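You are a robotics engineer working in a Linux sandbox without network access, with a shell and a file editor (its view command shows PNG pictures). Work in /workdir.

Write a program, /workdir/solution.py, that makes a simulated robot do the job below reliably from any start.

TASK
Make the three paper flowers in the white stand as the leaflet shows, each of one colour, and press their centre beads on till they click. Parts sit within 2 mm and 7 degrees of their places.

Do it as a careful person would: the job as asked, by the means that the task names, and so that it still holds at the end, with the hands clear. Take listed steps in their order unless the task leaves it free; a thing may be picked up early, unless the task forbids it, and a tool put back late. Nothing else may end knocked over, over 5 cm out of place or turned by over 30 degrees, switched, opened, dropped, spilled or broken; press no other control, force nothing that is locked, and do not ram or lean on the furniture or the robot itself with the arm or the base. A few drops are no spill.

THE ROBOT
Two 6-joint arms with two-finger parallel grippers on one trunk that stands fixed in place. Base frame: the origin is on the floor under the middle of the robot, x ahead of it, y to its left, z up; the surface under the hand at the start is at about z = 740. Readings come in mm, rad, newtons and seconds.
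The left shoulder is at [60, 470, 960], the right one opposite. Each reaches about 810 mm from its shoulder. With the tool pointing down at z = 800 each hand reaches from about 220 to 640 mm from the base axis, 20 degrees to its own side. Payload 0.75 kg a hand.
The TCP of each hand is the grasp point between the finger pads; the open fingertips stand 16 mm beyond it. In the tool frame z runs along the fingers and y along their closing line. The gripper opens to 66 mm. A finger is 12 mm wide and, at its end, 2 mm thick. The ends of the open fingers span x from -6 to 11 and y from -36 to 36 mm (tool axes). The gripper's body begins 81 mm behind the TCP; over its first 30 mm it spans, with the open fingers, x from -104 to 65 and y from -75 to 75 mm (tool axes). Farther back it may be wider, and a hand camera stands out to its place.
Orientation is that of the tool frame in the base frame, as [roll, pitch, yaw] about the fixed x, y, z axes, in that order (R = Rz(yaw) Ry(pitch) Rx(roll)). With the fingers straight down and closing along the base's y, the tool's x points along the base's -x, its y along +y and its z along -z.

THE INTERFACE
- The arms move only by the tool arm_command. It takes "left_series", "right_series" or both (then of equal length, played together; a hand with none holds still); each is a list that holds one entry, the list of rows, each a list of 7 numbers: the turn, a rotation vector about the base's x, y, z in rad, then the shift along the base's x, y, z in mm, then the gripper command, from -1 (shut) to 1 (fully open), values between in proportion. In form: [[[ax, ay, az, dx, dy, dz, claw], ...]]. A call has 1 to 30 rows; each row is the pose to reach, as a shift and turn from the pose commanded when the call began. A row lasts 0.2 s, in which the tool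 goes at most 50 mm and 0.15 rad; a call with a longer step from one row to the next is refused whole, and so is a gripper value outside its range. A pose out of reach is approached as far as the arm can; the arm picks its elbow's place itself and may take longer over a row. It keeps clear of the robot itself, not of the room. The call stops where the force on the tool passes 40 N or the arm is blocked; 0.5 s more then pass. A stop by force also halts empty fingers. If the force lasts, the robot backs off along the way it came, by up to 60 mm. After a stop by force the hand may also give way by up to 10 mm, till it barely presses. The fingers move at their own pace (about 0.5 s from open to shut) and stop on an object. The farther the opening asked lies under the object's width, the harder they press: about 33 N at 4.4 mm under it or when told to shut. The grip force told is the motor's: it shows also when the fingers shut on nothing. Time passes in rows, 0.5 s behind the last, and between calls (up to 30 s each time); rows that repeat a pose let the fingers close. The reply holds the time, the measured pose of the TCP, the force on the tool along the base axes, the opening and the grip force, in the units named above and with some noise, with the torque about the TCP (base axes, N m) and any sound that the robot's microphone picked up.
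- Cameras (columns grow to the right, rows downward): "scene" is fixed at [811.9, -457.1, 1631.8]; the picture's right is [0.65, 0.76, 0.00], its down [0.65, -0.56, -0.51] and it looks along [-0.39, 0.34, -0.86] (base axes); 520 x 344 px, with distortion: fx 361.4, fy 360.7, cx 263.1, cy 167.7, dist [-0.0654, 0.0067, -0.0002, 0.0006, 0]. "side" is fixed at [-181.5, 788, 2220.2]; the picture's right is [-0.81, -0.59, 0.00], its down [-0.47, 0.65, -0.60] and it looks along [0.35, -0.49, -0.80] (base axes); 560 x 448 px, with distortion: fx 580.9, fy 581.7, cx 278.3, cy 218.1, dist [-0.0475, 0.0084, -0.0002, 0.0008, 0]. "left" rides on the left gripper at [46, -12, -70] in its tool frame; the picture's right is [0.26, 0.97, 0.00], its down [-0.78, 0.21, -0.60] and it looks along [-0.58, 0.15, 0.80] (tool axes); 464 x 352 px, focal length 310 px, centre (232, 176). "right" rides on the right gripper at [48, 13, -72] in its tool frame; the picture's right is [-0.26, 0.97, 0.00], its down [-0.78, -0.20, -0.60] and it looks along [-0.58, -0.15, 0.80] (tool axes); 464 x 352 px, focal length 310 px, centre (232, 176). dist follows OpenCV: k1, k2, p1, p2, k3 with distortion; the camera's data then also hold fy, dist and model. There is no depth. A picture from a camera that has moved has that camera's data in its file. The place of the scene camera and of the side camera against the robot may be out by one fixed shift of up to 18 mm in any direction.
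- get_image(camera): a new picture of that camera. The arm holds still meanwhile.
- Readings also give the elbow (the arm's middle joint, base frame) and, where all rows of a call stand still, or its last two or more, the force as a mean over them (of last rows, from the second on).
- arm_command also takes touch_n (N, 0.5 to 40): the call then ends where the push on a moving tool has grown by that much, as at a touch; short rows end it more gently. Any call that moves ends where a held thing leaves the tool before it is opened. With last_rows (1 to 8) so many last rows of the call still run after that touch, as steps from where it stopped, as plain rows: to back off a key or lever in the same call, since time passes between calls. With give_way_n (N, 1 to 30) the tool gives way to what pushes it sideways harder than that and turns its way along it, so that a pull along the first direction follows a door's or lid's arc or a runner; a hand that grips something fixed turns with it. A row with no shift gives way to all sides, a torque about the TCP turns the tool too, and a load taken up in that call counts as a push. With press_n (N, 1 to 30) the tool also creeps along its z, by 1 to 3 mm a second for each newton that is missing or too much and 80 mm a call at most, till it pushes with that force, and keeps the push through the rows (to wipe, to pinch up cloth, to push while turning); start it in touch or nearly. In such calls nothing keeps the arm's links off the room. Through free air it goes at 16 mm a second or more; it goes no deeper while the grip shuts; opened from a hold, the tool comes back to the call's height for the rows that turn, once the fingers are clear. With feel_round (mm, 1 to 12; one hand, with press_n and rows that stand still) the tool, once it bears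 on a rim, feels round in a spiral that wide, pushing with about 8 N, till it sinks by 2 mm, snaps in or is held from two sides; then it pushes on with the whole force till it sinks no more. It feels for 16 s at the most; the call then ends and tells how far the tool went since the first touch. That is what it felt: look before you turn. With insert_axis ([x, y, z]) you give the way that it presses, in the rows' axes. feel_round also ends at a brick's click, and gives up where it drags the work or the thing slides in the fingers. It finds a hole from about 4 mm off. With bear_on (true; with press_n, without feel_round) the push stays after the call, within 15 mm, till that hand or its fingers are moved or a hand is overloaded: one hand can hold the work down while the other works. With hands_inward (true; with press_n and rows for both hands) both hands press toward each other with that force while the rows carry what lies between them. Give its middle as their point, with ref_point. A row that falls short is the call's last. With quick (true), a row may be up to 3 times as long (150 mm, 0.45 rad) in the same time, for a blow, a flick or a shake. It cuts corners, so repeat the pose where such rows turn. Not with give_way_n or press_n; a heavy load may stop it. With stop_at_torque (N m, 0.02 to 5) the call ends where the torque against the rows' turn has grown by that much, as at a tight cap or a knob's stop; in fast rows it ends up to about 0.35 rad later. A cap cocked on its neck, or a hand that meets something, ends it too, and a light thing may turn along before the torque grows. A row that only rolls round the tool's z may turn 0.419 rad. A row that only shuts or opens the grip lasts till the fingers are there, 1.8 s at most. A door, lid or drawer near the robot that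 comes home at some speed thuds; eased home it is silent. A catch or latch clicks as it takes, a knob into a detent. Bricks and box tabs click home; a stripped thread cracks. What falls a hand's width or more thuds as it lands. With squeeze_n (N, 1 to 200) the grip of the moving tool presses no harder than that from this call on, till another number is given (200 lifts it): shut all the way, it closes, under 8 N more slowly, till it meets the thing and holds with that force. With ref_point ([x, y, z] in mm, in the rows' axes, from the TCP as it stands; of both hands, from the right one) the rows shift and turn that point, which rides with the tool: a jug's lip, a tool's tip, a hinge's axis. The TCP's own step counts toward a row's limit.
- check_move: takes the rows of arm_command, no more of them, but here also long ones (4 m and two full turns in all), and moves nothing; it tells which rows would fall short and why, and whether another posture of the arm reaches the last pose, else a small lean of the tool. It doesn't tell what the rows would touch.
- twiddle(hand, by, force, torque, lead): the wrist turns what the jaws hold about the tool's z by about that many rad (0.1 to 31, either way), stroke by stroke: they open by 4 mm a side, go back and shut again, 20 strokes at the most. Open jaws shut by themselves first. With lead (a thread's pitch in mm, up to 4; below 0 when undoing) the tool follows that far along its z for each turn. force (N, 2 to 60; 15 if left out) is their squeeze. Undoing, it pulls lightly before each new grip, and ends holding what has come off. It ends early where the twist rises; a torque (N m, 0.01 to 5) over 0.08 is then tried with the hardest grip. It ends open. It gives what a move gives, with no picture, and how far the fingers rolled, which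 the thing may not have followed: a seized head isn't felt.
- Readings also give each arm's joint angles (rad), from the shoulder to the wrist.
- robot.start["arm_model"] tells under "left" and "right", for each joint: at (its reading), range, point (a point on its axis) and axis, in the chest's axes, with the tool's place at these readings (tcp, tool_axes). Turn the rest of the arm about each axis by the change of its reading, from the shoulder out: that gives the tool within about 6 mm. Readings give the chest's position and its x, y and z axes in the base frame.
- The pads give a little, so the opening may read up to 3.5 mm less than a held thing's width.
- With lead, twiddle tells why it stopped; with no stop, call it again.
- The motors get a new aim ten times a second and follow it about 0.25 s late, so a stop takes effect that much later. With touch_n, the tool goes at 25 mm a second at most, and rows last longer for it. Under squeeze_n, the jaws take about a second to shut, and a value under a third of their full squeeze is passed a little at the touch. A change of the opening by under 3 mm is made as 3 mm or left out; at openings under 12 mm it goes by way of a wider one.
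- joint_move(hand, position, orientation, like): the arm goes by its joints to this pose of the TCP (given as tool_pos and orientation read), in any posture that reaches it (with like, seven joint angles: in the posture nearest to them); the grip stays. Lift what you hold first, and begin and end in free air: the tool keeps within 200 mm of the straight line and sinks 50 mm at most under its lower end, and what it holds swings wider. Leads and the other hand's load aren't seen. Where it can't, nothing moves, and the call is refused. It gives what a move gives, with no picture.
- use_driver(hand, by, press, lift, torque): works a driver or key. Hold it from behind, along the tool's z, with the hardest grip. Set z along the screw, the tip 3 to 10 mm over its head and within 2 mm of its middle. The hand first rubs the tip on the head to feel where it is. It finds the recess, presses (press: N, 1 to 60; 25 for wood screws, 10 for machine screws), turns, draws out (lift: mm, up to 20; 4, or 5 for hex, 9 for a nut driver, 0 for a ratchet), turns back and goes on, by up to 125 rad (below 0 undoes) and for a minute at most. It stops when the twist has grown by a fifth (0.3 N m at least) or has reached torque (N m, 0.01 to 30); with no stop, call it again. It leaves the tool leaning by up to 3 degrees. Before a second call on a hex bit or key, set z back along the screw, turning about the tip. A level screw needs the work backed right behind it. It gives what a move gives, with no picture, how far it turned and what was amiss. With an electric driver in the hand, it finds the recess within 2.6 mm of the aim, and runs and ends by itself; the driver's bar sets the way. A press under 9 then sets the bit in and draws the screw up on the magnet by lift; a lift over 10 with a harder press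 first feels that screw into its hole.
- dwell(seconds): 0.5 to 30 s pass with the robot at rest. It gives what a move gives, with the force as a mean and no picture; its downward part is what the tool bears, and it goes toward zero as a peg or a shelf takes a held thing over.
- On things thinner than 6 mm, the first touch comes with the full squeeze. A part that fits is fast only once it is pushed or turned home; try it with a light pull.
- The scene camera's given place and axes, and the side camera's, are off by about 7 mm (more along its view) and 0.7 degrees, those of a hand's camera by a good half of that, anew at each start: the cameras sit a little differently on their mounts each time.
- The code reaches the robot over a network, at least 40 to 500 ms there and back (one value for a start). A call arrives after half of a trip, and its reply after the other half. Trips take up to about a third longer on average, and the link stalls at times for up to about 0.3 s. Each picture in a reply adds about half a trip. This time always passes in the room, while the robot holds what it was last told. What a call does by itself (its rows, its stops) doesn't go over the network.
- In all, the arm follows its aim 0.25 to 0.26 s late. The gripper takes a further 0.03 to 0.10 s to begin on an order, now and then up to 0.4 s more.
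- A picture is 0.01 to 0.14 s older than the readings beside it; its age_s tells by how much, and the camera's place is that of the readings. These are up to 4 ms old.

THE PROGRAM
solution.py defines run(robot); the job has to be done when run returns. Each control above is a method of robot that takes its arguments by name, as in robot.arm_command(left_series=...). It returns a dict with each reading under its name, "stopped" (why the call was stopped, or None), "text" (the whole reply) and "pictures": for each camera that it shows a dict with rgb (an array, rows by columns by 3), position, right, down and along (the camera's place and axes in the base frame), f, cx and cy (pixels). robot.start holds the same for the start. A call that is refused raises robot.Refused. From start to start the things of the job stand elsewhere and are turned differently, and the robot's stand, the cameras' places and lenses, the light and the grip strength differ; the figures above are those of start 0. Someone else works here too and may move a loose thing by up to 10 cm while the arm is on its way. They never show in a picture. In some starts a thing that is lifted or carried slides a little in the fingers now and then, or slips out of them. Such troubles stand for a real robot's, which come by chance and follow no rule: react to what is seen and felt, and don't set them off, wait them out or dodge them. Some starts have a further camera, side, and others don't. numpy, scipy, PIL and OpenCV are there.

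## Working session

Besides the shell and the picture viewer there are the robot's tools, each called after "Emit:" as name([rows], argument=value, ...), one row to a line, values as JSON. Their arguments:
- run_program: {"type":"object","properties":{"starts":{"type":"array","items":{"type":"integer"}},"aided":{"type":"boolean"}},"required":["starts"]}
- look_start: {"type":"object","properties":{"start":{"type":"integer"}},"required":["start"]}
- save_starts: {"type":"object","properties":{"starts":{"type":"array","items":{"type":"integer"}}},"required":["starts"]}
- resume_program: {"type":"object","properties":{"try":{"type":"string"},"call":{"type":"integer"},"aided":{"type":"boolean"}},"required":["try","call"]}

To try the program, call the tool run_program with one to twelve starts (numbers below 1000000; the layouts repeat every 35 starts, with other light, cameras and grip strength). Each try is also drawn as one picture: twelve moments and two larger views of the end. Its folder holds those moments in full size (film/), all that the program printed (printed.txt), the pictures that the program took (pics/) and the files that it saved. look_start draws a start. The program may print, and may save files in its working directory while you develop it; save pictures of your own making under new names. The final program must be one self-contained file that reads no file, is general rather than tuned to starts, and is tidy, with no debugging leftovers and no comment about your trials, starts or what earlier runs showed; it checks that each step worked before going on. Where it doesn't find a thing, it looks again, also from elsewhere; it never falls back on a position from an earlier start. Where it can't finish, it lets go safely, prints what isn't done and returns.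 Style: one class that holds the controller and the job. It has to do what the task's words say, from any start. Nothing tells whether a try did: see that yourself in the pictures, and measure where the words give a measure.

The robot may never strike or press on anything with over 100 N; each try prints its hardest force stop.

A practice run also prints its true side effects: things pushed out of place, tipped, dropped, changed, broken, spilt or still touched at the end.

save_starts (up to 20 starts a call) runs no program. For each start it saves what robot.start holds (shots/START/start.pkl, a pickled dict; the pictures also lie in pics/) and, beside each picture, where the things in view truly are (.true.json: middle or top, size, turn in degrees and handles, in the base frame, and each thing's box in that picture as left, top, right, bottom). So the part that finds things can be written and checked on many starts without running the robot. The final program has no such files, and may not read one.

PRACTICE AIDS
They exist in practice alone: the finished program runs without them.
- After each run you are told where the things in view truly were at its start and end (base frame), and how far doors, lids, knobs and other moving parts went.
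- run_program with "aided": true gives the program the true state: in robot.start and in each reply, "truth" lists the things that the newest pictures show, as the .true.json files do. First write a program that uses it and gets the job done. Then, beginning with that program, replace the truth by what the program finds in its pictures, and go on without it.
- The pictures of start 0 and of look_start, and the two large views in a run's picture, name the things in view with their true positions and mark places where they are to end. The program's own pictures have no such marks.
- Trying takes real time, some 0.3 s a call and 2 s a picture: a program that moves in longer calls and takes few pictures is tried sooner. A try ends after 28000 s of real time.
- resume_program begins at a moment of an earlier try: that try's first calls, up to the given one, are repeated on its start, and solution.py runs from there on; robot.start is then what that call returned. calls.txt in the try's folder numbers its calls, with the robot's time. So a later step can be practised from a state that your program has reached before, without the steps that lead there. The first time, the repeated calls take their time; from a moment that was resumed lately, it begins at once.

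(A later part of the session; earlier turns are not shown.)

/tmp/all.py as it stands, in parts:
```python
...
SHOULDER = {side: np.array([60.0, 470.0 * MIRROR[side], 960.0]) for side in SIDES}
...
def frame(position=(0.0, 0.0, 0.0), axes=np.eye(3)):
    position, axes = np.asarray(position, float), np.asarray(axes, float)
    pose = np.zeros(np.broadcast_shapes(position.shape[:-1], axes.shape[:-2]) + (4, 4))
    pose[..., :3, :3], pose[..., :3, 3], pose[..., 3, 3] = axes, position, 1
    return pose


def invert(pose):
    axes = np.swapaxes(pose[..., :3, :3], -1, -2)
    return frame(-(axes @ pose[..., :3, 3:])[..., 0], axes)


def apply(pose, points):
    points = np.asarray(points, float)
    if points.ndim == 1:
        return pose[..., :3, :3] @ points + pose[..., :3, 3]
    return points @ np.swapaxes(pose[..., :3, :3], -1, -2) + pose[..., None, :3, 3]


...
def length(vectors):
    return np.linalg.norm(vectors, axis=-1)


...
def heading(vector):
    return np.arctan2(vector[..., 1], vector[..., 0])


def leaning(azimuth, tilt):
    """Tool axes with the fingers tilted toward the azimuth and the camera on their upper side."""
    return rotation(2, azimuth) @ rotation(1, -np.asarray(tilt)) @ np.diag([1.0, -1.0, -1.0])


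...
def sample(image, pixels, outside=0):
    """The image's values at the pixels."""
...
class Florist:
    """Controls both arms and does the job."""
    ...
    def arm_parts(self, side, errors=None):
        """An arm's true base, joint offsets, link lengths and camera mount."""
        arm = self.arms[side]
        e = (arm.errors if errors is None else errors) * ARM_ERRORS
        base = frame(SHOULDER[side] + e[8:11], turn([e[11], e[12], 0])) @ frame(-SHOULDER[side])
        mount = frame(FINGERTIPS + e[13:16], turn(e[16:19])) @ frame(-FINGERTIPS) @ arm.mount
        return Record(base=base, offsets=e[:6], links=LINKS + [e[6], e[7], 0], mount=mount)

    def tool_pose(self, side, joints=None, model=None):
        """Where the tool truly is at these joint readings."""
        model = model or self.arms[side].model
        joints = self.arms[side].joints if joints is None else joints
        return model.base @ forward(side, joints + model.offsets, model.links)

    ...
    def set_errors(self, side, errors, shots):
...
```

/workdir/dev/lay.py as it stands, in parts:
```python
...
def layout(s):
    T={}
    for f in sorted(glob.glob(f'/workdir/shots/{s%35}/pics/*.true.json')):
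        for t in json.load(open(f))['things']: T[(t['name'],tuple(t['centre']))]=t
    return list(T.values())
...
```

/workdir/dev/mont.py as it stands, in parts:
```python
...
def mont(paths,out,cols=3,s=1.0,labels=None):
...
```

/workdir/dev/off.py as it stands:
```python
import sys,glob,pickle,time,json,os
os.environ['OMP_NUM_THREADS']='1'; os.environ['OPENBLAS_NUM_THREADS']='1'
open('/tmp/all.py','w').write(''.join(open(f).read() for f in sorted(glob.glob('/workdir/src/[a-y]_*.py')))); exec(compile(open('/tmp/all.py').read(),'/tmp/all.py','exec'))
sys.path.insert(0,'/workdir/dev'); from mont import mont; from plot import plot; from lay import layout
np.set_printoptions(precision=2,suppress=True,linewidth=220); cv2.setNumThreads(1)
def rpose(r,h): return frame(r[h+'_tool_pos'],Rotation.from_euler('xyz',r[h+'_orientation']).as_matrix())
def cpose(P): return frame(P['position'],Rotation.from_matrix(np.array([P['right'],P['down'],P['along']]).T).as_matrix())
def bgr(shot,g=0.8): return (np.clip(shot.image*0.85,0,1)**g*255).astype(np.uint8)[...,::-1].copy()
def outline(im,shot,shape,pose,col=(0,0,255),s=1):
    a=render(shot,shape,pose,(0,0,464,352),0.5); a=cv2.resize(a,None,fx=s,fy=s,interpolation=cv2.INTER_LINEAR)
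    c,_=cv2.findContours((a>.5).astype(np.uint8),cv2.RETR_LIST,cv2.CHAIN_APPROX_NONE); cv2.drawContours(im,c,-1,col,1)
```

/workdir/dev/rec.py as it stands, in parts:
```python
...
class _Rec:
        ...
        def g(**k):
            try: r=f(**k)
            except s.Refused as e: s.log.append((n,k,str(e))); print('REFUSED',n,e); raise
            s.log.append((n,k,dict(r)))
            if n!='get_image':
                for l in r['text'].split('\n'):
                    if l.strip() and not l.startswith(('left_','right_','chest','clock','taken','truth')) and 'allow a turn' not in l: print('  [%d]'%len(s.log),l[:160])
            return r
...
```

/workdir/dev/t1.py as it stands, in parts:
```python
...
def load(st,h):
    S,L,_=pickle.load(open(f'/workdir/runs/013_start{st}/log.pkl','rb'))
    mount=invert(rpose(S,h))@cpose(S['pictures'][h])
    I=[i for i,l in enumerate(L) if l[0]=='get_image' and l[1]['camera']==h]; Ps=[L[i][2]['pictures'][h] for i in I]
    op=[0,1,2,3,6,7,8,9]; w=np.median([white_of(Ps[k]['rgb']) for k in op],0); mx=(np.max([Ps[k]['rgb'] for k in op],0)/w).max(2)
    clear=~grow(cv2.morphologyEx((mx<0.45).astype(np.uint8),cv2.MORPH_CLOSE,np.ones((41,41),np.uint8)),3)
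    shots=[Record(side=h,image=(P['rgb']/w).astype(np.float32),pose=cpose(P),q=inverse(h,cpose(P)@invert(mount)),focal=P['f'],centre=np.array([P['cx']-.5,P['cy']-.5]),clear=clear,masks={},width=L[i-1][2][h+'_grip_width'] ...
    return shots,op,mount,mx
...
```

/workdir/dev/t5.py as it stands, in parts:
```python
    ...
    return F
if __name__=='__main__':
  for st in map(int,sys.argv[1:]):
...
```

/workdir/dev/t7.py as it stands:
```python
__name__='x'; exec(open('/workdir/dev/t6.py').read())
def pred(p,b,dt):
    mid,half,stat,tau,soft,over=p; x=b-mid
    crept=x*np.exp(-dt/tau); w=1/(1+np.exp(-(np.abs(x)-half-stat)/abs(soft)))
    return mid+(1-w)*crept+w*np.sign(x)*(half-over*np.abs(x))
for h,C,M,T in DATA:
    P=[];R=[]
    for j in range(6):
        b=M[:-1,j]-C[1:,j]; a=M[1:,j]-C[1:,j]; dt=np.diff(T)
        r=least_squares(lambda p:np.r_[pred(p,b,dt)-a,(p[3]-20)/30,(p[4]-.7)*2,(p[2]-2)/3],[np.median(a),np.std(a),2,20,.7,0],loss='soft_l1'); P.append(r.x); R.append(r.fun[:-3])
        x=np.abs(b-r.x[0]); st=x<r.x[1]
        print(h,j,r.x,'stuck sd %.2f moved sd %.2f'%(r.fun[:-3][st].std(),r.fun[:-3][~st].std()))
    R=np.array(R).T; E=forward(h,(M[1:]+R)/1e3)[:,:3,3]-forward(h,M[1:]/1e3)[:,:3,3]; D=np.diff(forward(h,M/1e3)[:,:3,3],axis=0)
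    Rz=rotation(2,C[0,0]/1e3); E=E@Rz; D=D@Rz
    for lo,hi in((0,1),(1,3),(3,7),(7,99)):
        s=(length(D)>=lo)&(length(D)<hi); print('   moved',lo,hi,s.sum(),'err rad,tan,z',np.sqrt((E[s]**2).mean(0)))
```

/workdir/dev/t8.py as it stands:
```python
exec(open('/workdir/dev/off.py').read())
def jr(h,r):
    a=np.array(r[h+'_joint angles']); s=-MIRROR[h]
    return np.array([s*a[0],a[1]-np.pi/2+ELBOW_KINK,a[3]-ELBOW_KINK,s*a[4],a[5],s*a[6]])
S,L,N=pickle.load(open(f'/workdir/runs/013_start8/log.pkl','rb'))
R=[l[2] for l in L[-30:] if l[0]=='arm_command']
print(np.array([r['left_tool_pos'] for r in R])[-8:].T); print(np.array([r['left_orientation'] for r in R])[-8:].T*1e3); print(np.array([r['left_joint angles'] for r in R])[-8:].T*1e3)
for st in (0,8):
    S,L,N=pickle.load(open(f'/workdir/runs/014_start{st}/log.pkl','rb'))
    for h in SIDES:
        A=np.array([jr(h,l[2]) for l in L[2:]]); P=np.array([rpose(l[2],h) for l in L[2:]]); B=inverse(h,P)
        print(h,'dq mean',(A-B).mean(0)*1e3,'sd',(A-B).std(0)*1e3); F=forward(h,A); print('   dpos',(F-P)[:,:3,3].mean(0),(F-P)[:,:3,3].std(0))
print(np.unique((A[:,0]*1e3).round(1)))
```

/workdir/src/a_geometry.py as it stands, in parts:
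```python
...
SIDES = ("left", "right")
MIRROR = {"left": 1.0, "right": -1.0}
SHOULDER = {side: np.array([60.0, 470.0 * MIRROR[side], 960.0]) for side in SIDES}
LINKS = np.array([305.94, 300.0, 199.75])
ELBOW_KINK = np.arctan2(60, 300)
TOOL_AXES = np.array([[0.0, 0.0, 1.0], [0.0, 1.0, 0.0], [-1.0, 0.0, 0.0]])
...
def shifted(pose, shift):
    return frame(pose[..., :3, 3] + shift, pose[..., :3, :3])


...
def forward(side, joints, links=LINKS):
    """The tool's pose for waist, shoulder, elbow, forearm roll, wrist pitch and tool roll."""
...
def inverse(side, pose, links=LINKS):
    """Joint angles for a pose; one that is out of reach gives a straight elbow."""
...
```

```bash
cd /workdir; sed -i 's/LINKS = np.array(\[305.94, 300.0, 199.75\])/LINKS = np.array([305.85, 300.0, 199.75])/; s/ELBOW_KINK = np.arctan2(60, 300)/ELBOW_KINK = np.arctan2(59.55, 300)/' src/a_geometry.py
cat >> src/a_geometry.py <<'E'
def jacobian(side, joints):
    """How the tool's place (3) and orientation (3) change with each joint."""
    here, nudged = forward(side, joints), forward(side, joints + 1e-5 * np.eye(6))
    turns = Rotation.from_matrix(nudged[:, :3, :3] @ here[:3, :3].T).as_rotvec()
    return np.c_[nudged[:, :3, 3] - here[:3, 3], turns].T / 1e-5


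def read_joints(reply, side):
    """The six joint angles, with their coarse steps filled in from the tool's finer position."""
    a, sign = reply[side + "_joint angles"], -MIRROR[side]
    joints = np.array([sign * a[0], a[1] - np.pi / 2 + ELBOW_KINK, a[3] - ELBOW_KINK, sign * a[4], a[5], sign * a[6]])
    gap = reply[side + "_tool_pos"] - forward(side, joints)[:3, 3]
    return joints + np.linalg.pinv(jacobian(side, joints)[:3], 1e-3) @ gap


E
cat > dev/t6.py <<'E'
exec(open('/workdir/dev/off.py').read())
DATA=[]
for st in (0,8):
    S,L,N=pickle.load(open(f'/workdir/runs/014_start{st}/log.pkl','rb'))
    for h in SIDES:
        A=N[0][h].copy(); C=[inverse(h,A)]; M=[read_joints(L[1][2],h)]; T=[L[1][2]['clock']]
        for n,k,r in L[2:]:
            A=shifted(A,k[h+'_series'][0][-1][3:6]); C.append(inverse(h,A)); M.append(read_joints(r,h)); T.append(r['clock'])
        DATA.append((h,np.array(C)*1e3,np.array(M)*1e3,np.array(T)))
E
python3 dev/t8.py | tail -9 | head -4; python3 dev/t7.py 2>/dev/null; python3 - <<'E'
import pickle,numpy as np
S,L,N=pickle.load(open(f'/workdir/runs/014_start0/log.pkl','rb'))
print(np.unique([l[2]['left_orientation'][1] for l in L[2:]]))
E
```

```text
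left dq mean [-0.12 -0.2   0.55  1.21 -0.75 -0.24] sd [0.68 0.73 0.99 1.23 1.24 1.43]
   dpos [0.04 0.02 0.03] [0.23 0.32 0.39]
right dq mean [ 0.1  -0.14  0.42  0.73 -0.72 -1.33] sd [0.63 0.83 1.33 1.07 1.31 1.28]
   dpos [0.01 0.13 0.02] [0.28 0.32 0.45]
left 0 [-0.49  6.18  0.8  19.4   0.21  0.09] stuck sd 0.43 moved sd 1.59
left 1 [20.44 12.11  3.26 21.65  0.45 -0.01] stuck sd 0.53 moved sd 1.76
left 2 [ 8.84  7.23  3.21 18.87  0.3  -0.03] stuck sd 1.00 moved sd 2.62
left 3 [-3.37  1.57  0.63  6.33  0.93 -0.05] stuck sd 0.89 moved sd 1.41
left 4 [ 2.39  1.7   2.38  4.01  0.92 -0.03] stuck sd 0.69 moved sd 1.63
left 5 [ 0.16  5.17 -2.32  0.58  1.16 -0.02] stuck sd 0.65 moved sd 2.65
   moved 0 1 36 err rad,tan,z [0.44 0.18 0.54]
   moved 1 3 52 err rad,tan,z [0.35 0.28 0.61]
   moved 3 7 42 err rad,tan,z [0.59 0.46 0.8 ]
   moved 7 99 40 err rad,tan,z [0.66 0.76 0.79]
right 0 [-0.01  6.77  1.38 18.22  0.68  0.11] stuck sd 0.36 moved sd 1.33
right 1 [24.37 17.41  1.32 22.27  1.02  0.07] stuck sd 0.89 moved sd 1.78
right 2 [ 8.59  9.8   4.14 11.42  0.37 -0.  ] stuck sd 1.51 moved sd 3.27
right 3 [-0.86  2.47  2.26  4.48  0.   -0.03] stuck sd 0.98 moved sd 1.74
right 4 [ 3.56  2.5   0.3   0.78  1.15 -0.01] stuck sd 1.23 moved sd 2.12
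right 5 [-2.52  4.18  0.21 14.15  0.28 -0.03] stuck sd 1.14 moved sd 2.33
   moved 0 1 37 err rad,tan,z [0.37 0.29 0.33]
   moved 1 3 63 err rad,tan,z [0.51 0.37 0.77]
   moved 3 7 40 err rad,tan,z [0.66 0.31 1.23]
   moved 7 99 30 err rad,tan,z [0.72 0.6  1.13]
left 0 [-1.19  5.91 -0.18 16.32  0.54  0.14] stuck sd 0.34 moved sd 0.80
left 1 [22.55 13.52  0.55 22.19  0.65 -0.  ] stuck sd 0.62 moved sd 1.22
left 2 [ 9.56  9.33  0.65 14.27  0.15 -0.  ] stuck sd 0.83 moved sd 2.40
left 3 [ 1.96  1.41  2.22  9.59  0.98 -0.03] stuck sd 0.57 moved sd 1.28
left 4 [ 3.78  2.01  0.15  0.67  0.89 -0.01] stuck sd 1.44 moved sd 2.00
left 5 [-3.06  5.33 -0.15 15.43  0.32 -0.02] stuck sd 0.92 moved sd 1.32
   moved 0 1 31 err rad,tan,z [0.28 0.2  0.39]
   moved 1 3 56 err rad,tan,z [0.32 0.23 0.53]
   moved 3 7 37 err rad,tan,z [0.47 0.41 0.76]
   moved 7 99 46 err rad,tan,z [0.39 0.37 0.76]
right 0 [-0.69  5.63 -0.3  11.24  1.05  0.13] stuck sd 0.34 moved sd 0.80
right 1 [22.98 13.9   0.8  28.7   0.42 -0.  ] stuck sd 0.54 moved sd 1.13
right 2 [11.86  6.76  1.02 11.39  0.41 -0.03] stuck sd 0.94 moved sd 2.19
right 3 [-0.17  1.82  0.79 15.56  0.   -0.03] stuck sd 0.30 moved sd 0.82
right 4 [ 1.12  2.11  3.38  2.4   0.57 -0.02] stuck sd 0.71 moved sd 1.22
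right 5 [-2.64  4.65  0.5  32.59  0.69 -0.02] stuck sd 0.52 moved sd 1.24
   moved 0 1 28 err rad,tan,z [0.22 0.2  0.33]
   moved 1 3 52 err rad,tan,z [0.33 0.29 0.56]
   moved 3 7 48 err rad,tan,z [0.44 0.31 0.81]
   moved 7 99 42 err rad,tan,z [0.41 0.43 0.67]
[-0.567 -0.566 -0.565 -0.564 -0.563 -0.562 -0.561 -0.56  -0.559 -0.558
 -0.557 -0.555 -0.554 -0.553 -0.552 -0.551 -0.55  -0.549 -0.548 -0.546
 -0.545 -0.544 -0.543 -0.542 -0.541 -0.539]
```

```bash
cd /workdir; cat > dev/t9.py <<'E'
exec(open('/workdir/dev/off.py').read())
ims=[]; ALL=[]
for st in range(35):
    S=pickle.load(open(f'/workdir/shots/{st}/start.pkl','rb')); P=S['pictures']['scene']; T=cpose(P)
    X,Y=np.meshgrid(np.arange(950,200,-3.),np.arange(600,-600,-3.),indexing='ij'); W=np.stack([X,Y,X*0+740],-1).reshape(-1,3); c=apply(invert(T),W)
    uv,_=cv2.projectPoints(c,np.zeros(3),np.zeros(3),np.array([[P['f'],0,P['cx']],[0,P.get('fy',P['f']),P['cy']],[0,0,1]]),np.array(P.get('dist',[0]*5),float))
    uv=uv.reshape(X.shape+(2,)).astype(np.float32); im=cv2.remap(P['rgb'][...,::-1].copy(),uv[...,0],uv[...,1],cv2.INTER_LINEAR)
    for x in(300,700,800): cv2.line(im,(0,int((950-x)/3)),(400,int((950-x)/3)),(0,0,255),1)
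    ims.append(im); ALL+=[(t['name'],*t['centre']) for t in layout(st)]
mont(ims[:20],'view/a.png',5,0.95,list(range(20)))
for n in sorted(set(a[0] for a in ALL)):
    A=np.array([a[1:] for a in ALL if a[0]==n]); print(n,np.percentile(A[:,0],[0,5,50,95,100]),np.percentile(A[:,1],[0,5,50,95,100]))
print(sorted(set((a[1],a[2]) for a in ALL if 'stem' in a[0])))
E
python3 dev/t9.py
```

```text
flower stem [345. 395. 465. 585. 585.] [-440.  -435.8 -385.  -285.  -285. ]
large petal cup [277.  303.  440.  698.6 738. ] [ 18.   70.2 250.  422.  439. ]
leaf collar [294.  340.2 507.  697.2 757. ] [-424.  -350.  -232.   -81.8  -11. ]
middle petal cup [291.  305.6 458.  578.  587. ] [  9.  120.4 280.  453.8 468. ]
moss card [282.  327.5 332.  382.  382. ] [-356.  -350.9 -300.  -200.  -200. ]
small petal cup [302.   352.   468.   691.15 729.  ] [ 51.    93.25 250.   354.4  437.  ]
white flower stand [325.  374.1 462.  497.  500. ] [-89.  -76.9   3.  102.2 105. ]
[(345.0, -385.0), (382.0, -440.0), (395.0, -435.0), (395.0, -385.0), (395.0, -335.0), (395.0, -285.0), (403.0, -337.0), (414.0, -389.0), (415.0, -385.0), (433.0, -391.0), (434.0, -438.0), (438.0, -288.0), (445.0, -385.0), (445.0, -335.0), (445.0, -285.0), (452.0, -438.0), (465.0, -435.0), (465.0, -385.0), (465.0, -335.0), (465.0, -285.0), (473.0, -336.0), (484.0, -389.0), (485.0, -385.0), (503.0, -388.0), (504.0, -437.0), (508.0, -287.0), (515.0, -385.0), (515.0, -335.0), (515.0, -285.0), (522.0, -436.0), (535.0, -435.0), (535.0, -385.0), (535.0, -335.0), (535.0, -285.0), (543.0, -335.0), (554.0, -389.0), (573.0, -385.0), (574.0, -437.0), (578.0, -286.0), (585.0, -385.0), (585.0, -335.0), (585.0, -285.0)]
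```

View /workdir/view/a.png

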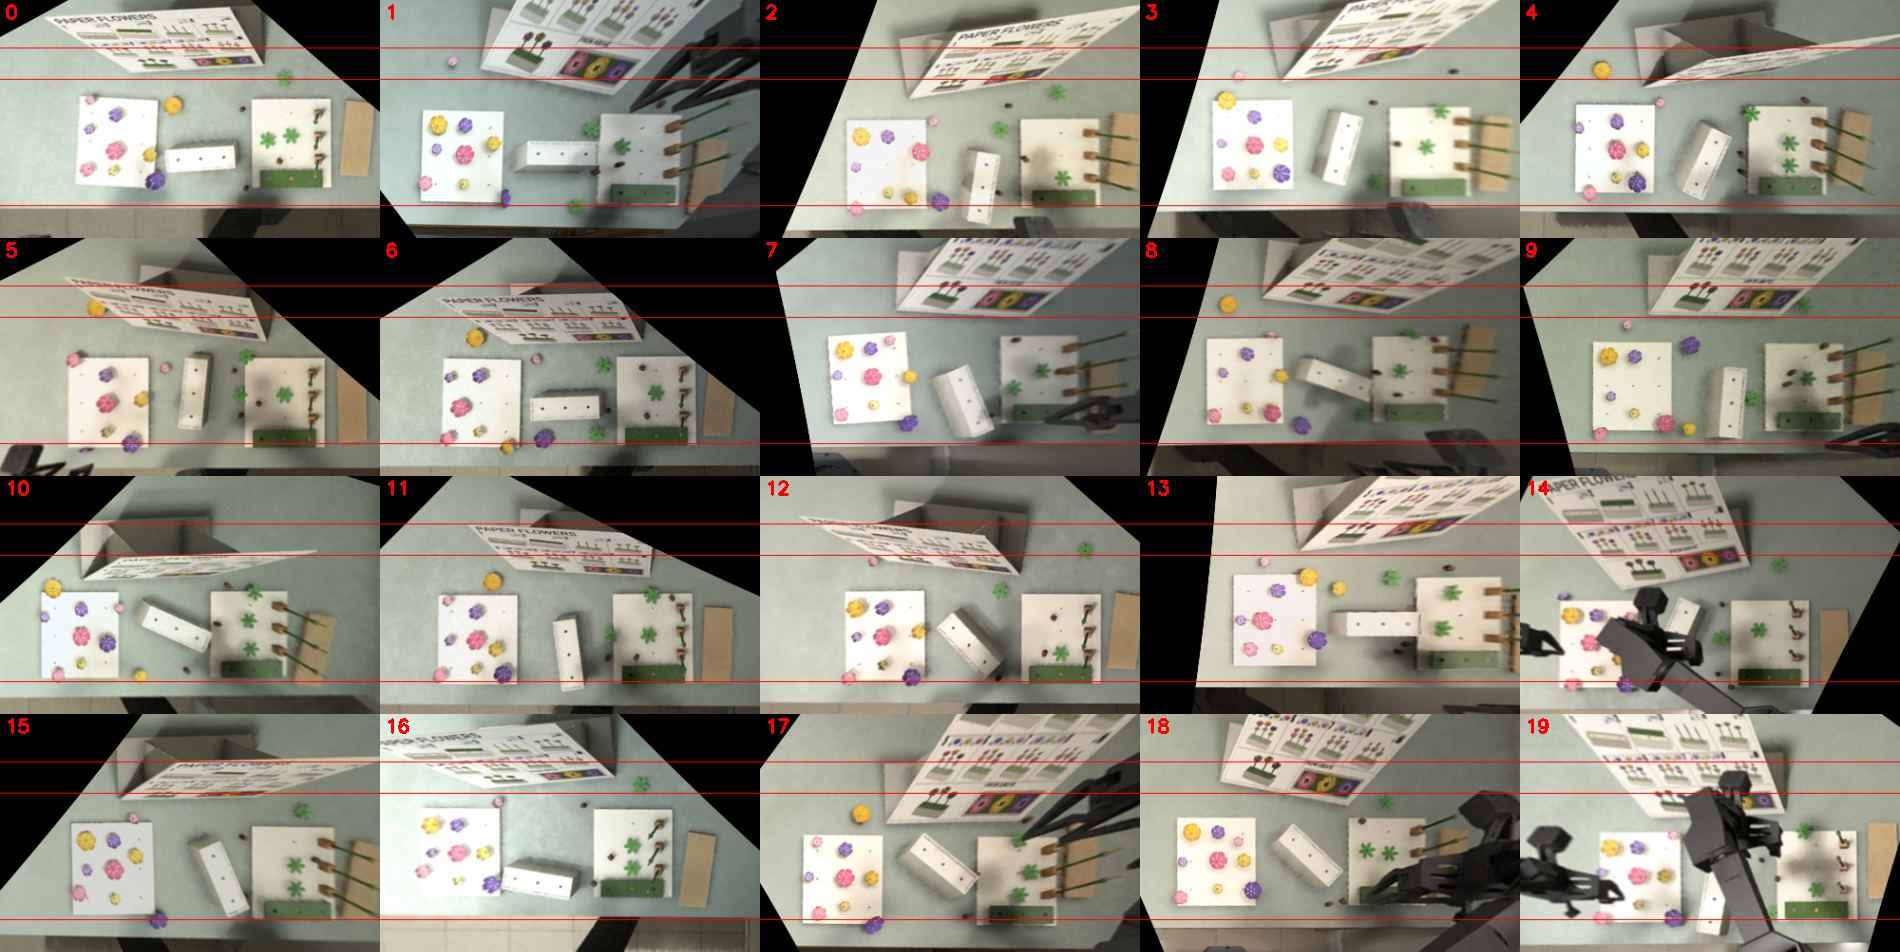

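```bash
cd /workdir; cat > dev/views.py <<'E'
exec(open('/workdir/dev/off.py').read())
F=Florist.__new__(Florist); F.__dict__=pickle.load(open('/tmp/F8.pkl','rb'))
CLEAR={h:[s for s in F.overview if s.side==h][0].clear for h in SIDES}
for h in SIDES: F.set_errors(h,np.zeros(19),[])
LAY=[[t['centre'] for t in layout(s) if ('cup' in t['name'] or 'collar' in t['name']) and t['tilt']<15] for s in range(0,35,3)]
X,Y=np.meshgrid(np.arange(260,781,20.),np.arange(-480,501,20.),indexing='ij'); G=np.stack([X,Y,X*0+748],-1).reshape(-1,3)
GW=np.where((G[:,0]>700)&(np.abs(G[:,1])<100),0.2,1.)
def vpose(h,v):
    x,y,z,off,tilt=v; p=np.array([x,y,z],float); az=heading(p-SHOULDER[h])+np.radians(off)
    return frame(p,leaning(az,np.radians(tilt)))
def ok(h,v):
    q=inverse(h,vpose(h,v)); return q[2]>0.55 and q[2]<2.0 and q[1]<-0.25 and q[1]>-1.8 and abs(q[3])<1.4 and .45<q[4]<2.05 and abs(q[5])<2.95 and v[2]>=(1040 if v[0]>560 else 960) and v[2]<=1120 and -15<=v[4]<=50 and v[0]<700 and v[0]>280 and v[1]*MIRROR[h]>-120
def cam(h,q,e=None):
    m=F.arm_parts(h,e) if e is not None else F.arms[h].model
    return F.tool_pose(h,q,m)@m.mount
def seen(h,C,P,margin):
    l=apply(invert(C),P); px=l[...,:2]/np.maximum(l[...,2:],5)*310+[232,176]; r=np.ones(len(P),bool)
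    for d in((1,0),(-1,0),(0,1),(0,-1)): r&=sample(CLEAR[h],px+np.array(d)*margin*310/np.maximum(l[:,2:],5))
    return r&(length(l)<520)&((C[2,3]-748)/length(l)>0.62)
E_=np.eye(19)*1e-3
def info(h,v):
    q=inverse(h,vpose(h,v)); C=cam(h,q); Cs=np.array([cam(h,q,e) for e in E_]); out=[]
    for P in LAY:
        P=np.array(P); n=len(P); s=seen(h,C,P,32); H=np.zeros((38+3*n,)*2); o=SIDES.index(h)*19
        f=lambda l:np.stack([l[...,0]/l[...,2]/1.2e-3,l[...,1]/l[...,2]/1.2e-3,np.log(l[...,2])/.02],-1)
        for k in np.where(s)[0]:
            b=f(apply(invert(C),P[k])); J=np.zeros((3,38+3*n)); J[:,o:o+19]=(f(apply(invert(Cs),P[k]))-b).T/1e-3; J[:,38+3*k:41+3*k]=(f(apply(invert(C),P[k]+np.eye(3)*1e-3))-b).T/1e-3
            H+=J.T@J
        out.append(H)
    return Record(H=out,cov=seen(h,C,G,25),q=q,n=np.array([seen(h,C,np.array(P),32).sum() for P in LAY]))
# work metrics
WJ={}
for h in SIDES:
    rows=[];rows2=[]
    for (x,y,z,off) in[(450,0,890,25),(450,0,890,-25),(450,300,760,30),(600,200,760,-30),(350,150,760,-30)]:
        T=vpose(h,(x,y*MIRROR[h],z,off,33)); q=inverse(h,T); g=lambda e,q:cam(h,q,e)
        for d in([35,0,30],[0,35,30]):
            q2=inverse(h,shifted(T,d)); f=lambda e:apply(invert(g(e,q))@g(e,q2),[0,0,110.])
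            rows.append((np.array([f(e) for e in E_])-f(np.zeros(19))).T/1e-3)
        f=lambda e:apply(g(e,q),[0,0,110.]); rows2.append((np.array([f(e) for e in E_])-f(np.zeros(19))).T/1e-3)
    WJ[h]=(np.concatenate(rows),np.concatenate(rows2))
def score(I,verbose=False):
    rel=[];ab=[];zz=[]
    for li,P in enumerate(LAY):
        n=len(P); H=np.diag(np.r_[np.ones(38),np.tile([1e-5,1e-5,1/1.5**2],n)])+sum(i.H[li] for h in SIDES for i in I[h]); Cv=np.linalg.inv(H)[:38,:38]
        J=np.c_[WJ['left'][1][:3],-WJ['right'][1][:3]]; ab.append(np.trace(J@Cv@J.T))
        for k,h in enumerate(SIDES):
            c=Cv[k*19:,k*19:][:19,:19]; rel.append(np.trace(WJ[h][0]@c@WJ[h][0].T)/10); zz.append(np.trace(WJ[h][1][2::3]@c@WJ[h][1][2::3].T)/5)
    cnt=sum(i.cov.astype(int) for h in SIDES for i in I[h]); unc=((cnt==0)*GW).mean()*3+((cnt<2)*GW).mean()
    trav=sum(np.abs(np.diff([i.q for i in I[h]],axis=0)).max(1).sum() for h in SIDES)
    r,a,z=np.sqrt(np.mean(rel)),np.sqrt(np.mean(ab)),np.sqrt(np.mean(zz))
    if verbose: print('rel %.2f between arms %.2f z %.2f uncovered %.3f <2 %.3f travel %.1f'%(r,a,z,(cnt==0).mean(),(cnt<2).mean(),trav),[sum(i.n for i in I[h]) for h in SIDES])
    return r*3+a*0.1+z*0.4+unc*4+trav*0.012
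if __name__=='__main__':
    rng=np.random.default_rng(int(sys.argv[1])); N=10
    def rnd(h):
        while True:
            v=np.array([rng.uniform(280,700),MIRROR[h]*rng.uniform(-120,480),rng.uniform(960,1120),rng.uniform(-180,180),rng.uniform(-15,50)])
            if ok(h,v): return v
    V={h:[rnd(h) for _ in range(N)] for h in SIDES}; I={h:[info(h,v) for v in V[h]] for h in SIDES}; best=score(I,True); t0=time.time()
    while time.time()-t0<420:
        h=SIDES[rng.integers(2)]; k=rng.integers(N); u=rng.random(); v2=list(V[h]); i2=list(I[h])
        if u<.15:
            j=rng.integers(N); v2.insert(j,v2.pop(k)); i2.insert(j,i2.pop(k))
        else:
            v=rnd(h) if u<.4 else np.round((V[h][k]+rng.normal(0,1,5)*[30,30,20,15,6]*rng.random())/5)*5
            if not ok(h,v): continue
            v2[k]=np.round(v/5)*5; i2[k]=info(h,v2[k])
        s=score({**I,h:i2})
        if s<best: best=s; V[h]=v2; I[h]=i2
    score(I,True); print(best)
    for h in SIDES: print(h,[tuple(int(a) for a in v) for v in V[h]]); print(np.array([i.q for i in I[h]]).T)
E
ls /tmp/F*.pkl; python3 dev/views.py 1 > /tmp/v1.txt 2>&1 & python3 dev/views.py 2 > /tmp/v2.txt 2>&1; wait; cat /tmp/v1.txt /tmp/v2.txt
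```

```text
/tmp/F1.pkl
/tmp/F23.pkl
/tmp/F33.pkl
/tmp/F8.pkl
/tmp/F9.pkl
rel 0.62 between arms 8.70 z 2.50 uncovered 0.135 <2 0.309 travel 37.5 [array([21, 28, 27, 23, 26, 25, 29, 24, 31, 18, 25, 28]), array([ 9,  9, 10,  9, 11,  4,  7,  8,  7,  5,  7, 10])]
rel 0.18 between arms 1.32 z 0.94 uncovered 0.000 <2 0.003 travel 14.3 [array([33, 43, 34, 30, 35, 36, 41, 35, 37, 33, 38, 36]), array([27, 26, 20, 22, 26, 27, 21, 25, 30, 26, 24, 19])]
1.2406388298320943
left [(300, 200, 960, -95, 20), (390, 360, 1095, -45, 40), (670, 345, 1045, -20, 45), (475, 240, 970, -50, 15), (515, 260, 1030, -105, 20), (285, 15, 975, 195, 10), (475, 180, 1005, 195, 5), (450, 460, 985, 150, 10), (395, 225, 960, 35, 45), (545, 115, 1080, 10, 30)]
[[-0.66  0.02 -0.1  -0.42 -0.31 -1.09 -0.6  -0.07 -0.9  -0.67]
 [-1.27 -1.66 -0.89 -1.06 -0.73 -0.66 -0.74 -1.15 -1.39 -0.81]
 [ 1.62  1.71  0.93  1.27  0.55  0.57  0.62  1.34  1.95  0.56]
 [-0.35 -0.66 -0.42 -0.23 -0.34 -0.04 -0.02  0.08  0.99  0.11]
 [ 1.33  1.25  0.84  1.21  1.87  1.82  1.78  1.53  0.71  1.3 ]
 [-1.2  -1.89 -2.53 -2.11 -1.26 -0.25 -0.26  0.47  1.58  2.93]]
right [(470, 20, 990, 5, 50), (560, -405, 1060, 20, 40), (435, -390, 1085, 35, 40), (370, -170, 1010, 60, 35), (480, -275, 1045, 130, 20), (445, -160, 980, 150, 15), (325, -170, 975, -145, 10), (490, -360, 1030, -40, 50), (560, -275, 1060, -45, 25), (340, 100, 1085, -30, 45)]
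[[ 0.85  0.02 -0.05  0.51  0.33  0.63  0.89  0.54  0.5   1.25]
 [-0.87 -1.28 -1.61 -1.25 -0.79 -0.67 -1.11 -1.38 -0.93 -0.75]
 [ 1.13  1.41  1.7   1.51  0.61  0.58  1.32  1.72  0.81  0.56]
 [ 0.2   0.4   0.6   0.63  0.26  0.12 -0.09 -0.95 -0.34 -0.5 ]
 [ 0.45  0.83  1.07  1.21  2.    1.88  1.51  0.91  1.42  1.14]
 [ 2.89  2.5   2.09  1.64  0.85  0.5  -0.55 -1.66 -2.23 -2.42]]
rel 0.52 between arms 4.67 z 2.01 uncovered 0.221 <2 0.325 travel 34.0 [array([25, 32, 29, 21, 27, 27, 32, 25, 28, 21, 29, 31]), array([ 4,  8, 12, 11,  7,  5,  4,  7, 12,  4, 12, 12])]
rel 0.17 between arms 1.33 z 0.95 uncovered 0.000 <2 0.001 travel 11.9 [array([43, 47, 37, 33, 33, 40, 46, 37, 36, 37, 38, 41]), array([24, 28, 22, 24, 28, 28, 21, 23, 26, 23, 20, 22])]
1.1709019913681038
left [(480, 385, 1105, 15, 35), (405, 200, 1020, 20, 40), (490, 260, 980, 30, 50), (335, -80, 975, 35, 50), (290, 105, 1000, 110, 50), (330, 330, 960, 175, 15), (300, 425, 1075, 160, 15), (465, 385, 1030, -170, 20), (480, 315, 1020, -160, 20), (445, 155, 990, -140, 15)]
[[-0.29 -0.8  -0.67 -1.28 -1.3  -0.49 -0.25 -0.18 -0.31 -0.62]
 [-1.51 -1.46 -1.27 -0.82 -0.82 -1.33 -1.59 -0.94 -0.8  -0.67]
 [ 1.5   1.77  1.77  1.09  1.    1.68  1.59  0.9   0.7   0.56]
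 [ 0.24  0.49  1.05  0.85  0.71  0.02  0.08 -0.06 -0.11 -0.16]
 [ 1.01  0.69  0.64  0.81  1.91  1.48  1.83  1.95  2.    1.89]
 [ 2.72  2.36  1.65  1.9   0.99  0.07  0.3  -0.16 -0.33 -0.67]]
right [(470, -415, 1065, -20, 30), (550, -410, 1035, -15, 45), (545, -235, 1010, -25, 50), (385, -85, 980, -20, 50), (480, -240, 985, 200, 5), (300, -205, 1050, 150, 20), (370, -50, 985, -145, 5), (530, -300, 990, -110, 35), (440, -115, 1080, -75, 30), (310, 110, 1035, -50, 50)]
[[ 0.24  0.22  0.61  1.01  0.51  0.75  0.95  0.54  0.94  1.38]
 [-1.5  -1.34 -1.16 -1.24 -0.88 -1.17 -0.68 -0.61 -0.8  -0.63]
 [ 1.59  1.61  1.5   1.73  0.92  1.19  0.57  0.55  0.56  0.56]
 [-0.26 -0.47 -0.83 -0.97 -0.03  0.15 -0.05 -0.55 -0.53 -0.79]
 [ 1.02  0.6   0.62  0.46  1.62  1.87  1.75  1.92  1.75  1.26]
 [-2.6  -2.48 -2.   -1.89 -0.34  0.46 -0.6  -1.14 -1.75 -1.95]]
```

```bash
cd /workdir; python3 - <<'E'
import pickle
S=pickle.load(open('shots/0/start.pkl','rb'))
for h in('left','right'):
    print(h,[j.get('range') for j in S['arm_model'][h]['joints']] if 'joints' in S['arm_model'][h] else S['arm_model'][h])
E
```

```text
left {'at': [0.89692, 0.2536, 0.0, 1.44478, 0.00122, 1.46381, 0.89204], 'range': [[-3.05433, 3.05433], [-1.81514, 1.22173], [0.0, 0.0], [0.03491, 3.10669], [-3.05433, 3.05433], [-1.8326, 2.19911], [-3.05433, 3.05433]], 'point': [[60.0, 470.0, -48.0], [60.0, 470.0, 0.0], [60.0, 470.0, 0.0], [143.0, 366.1, 275.5], [266.7, 211.1, 250.0], [328.6, 133.6, 237.3], [327.2, 135.2, 132.5]], 'axis': [[0.0, 0.0, -1.0], [0.7814, 0.624, 0.0], [0.0, 0.0, 0.0], [0.7814, 0.624, 0.0], [-0.619, 0.775, 0.1273], [0.7813, 0.6242, -0.0012], [0.0138, -0.0154, 0.9998]], 'slides': [False, False, False, False, False, False, False], 'tcp': [326.0, 136.7, 37.6], 'tool_axes': [[-0.9999, 0.0038, 0.0131], [0.004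, 0.9999, 0.0153], [-0.013, 0.0154, -0.9998]]}
right {'at': [0.88418, 0.17034, 0.0, 1.33238, 0.00122, 1.66051, 0.87965], 'range': [[-3.05433, 3.05433], [-1.81514, 1.22173], [0.0, 0.0], [0.03491, 3.10669], [-3.05433, 3.05433], [-1.8326, 2.19911], [-3.05433, 3.05433]], 'point': [[60.0, -470.0, -48.1], [60.0, -470.0, 0.0], [60.0, -470.0, 0.0], [129.4, -385.3, 285.6], [255.9, -230.9, 299.2], [319.2, -153.8, 306.0], [317.6, -155.5, 201.2]], 'axis': [[0.0, 0.0, 1.0], [-0.7734, 0.6339, 0.0], [0.0, 0.0, 0.0], [-0.7734, 0.6339, 0.0], [0.6324, 0.7716, 0.068], [-0.7735, 0.6338, 0.0013], [-0.0147, -0.016, -0.9998]], 'slides': [False, False, False, False, False, False, False], 'tcp': [316.3, -157.0, 106.3], 'tool_axes': [[-0.9999, -0.0037, 0.014], [-0.0039, 0.9999, -0.0159], [-0.0139, -0.016, -0.9998]]}
```

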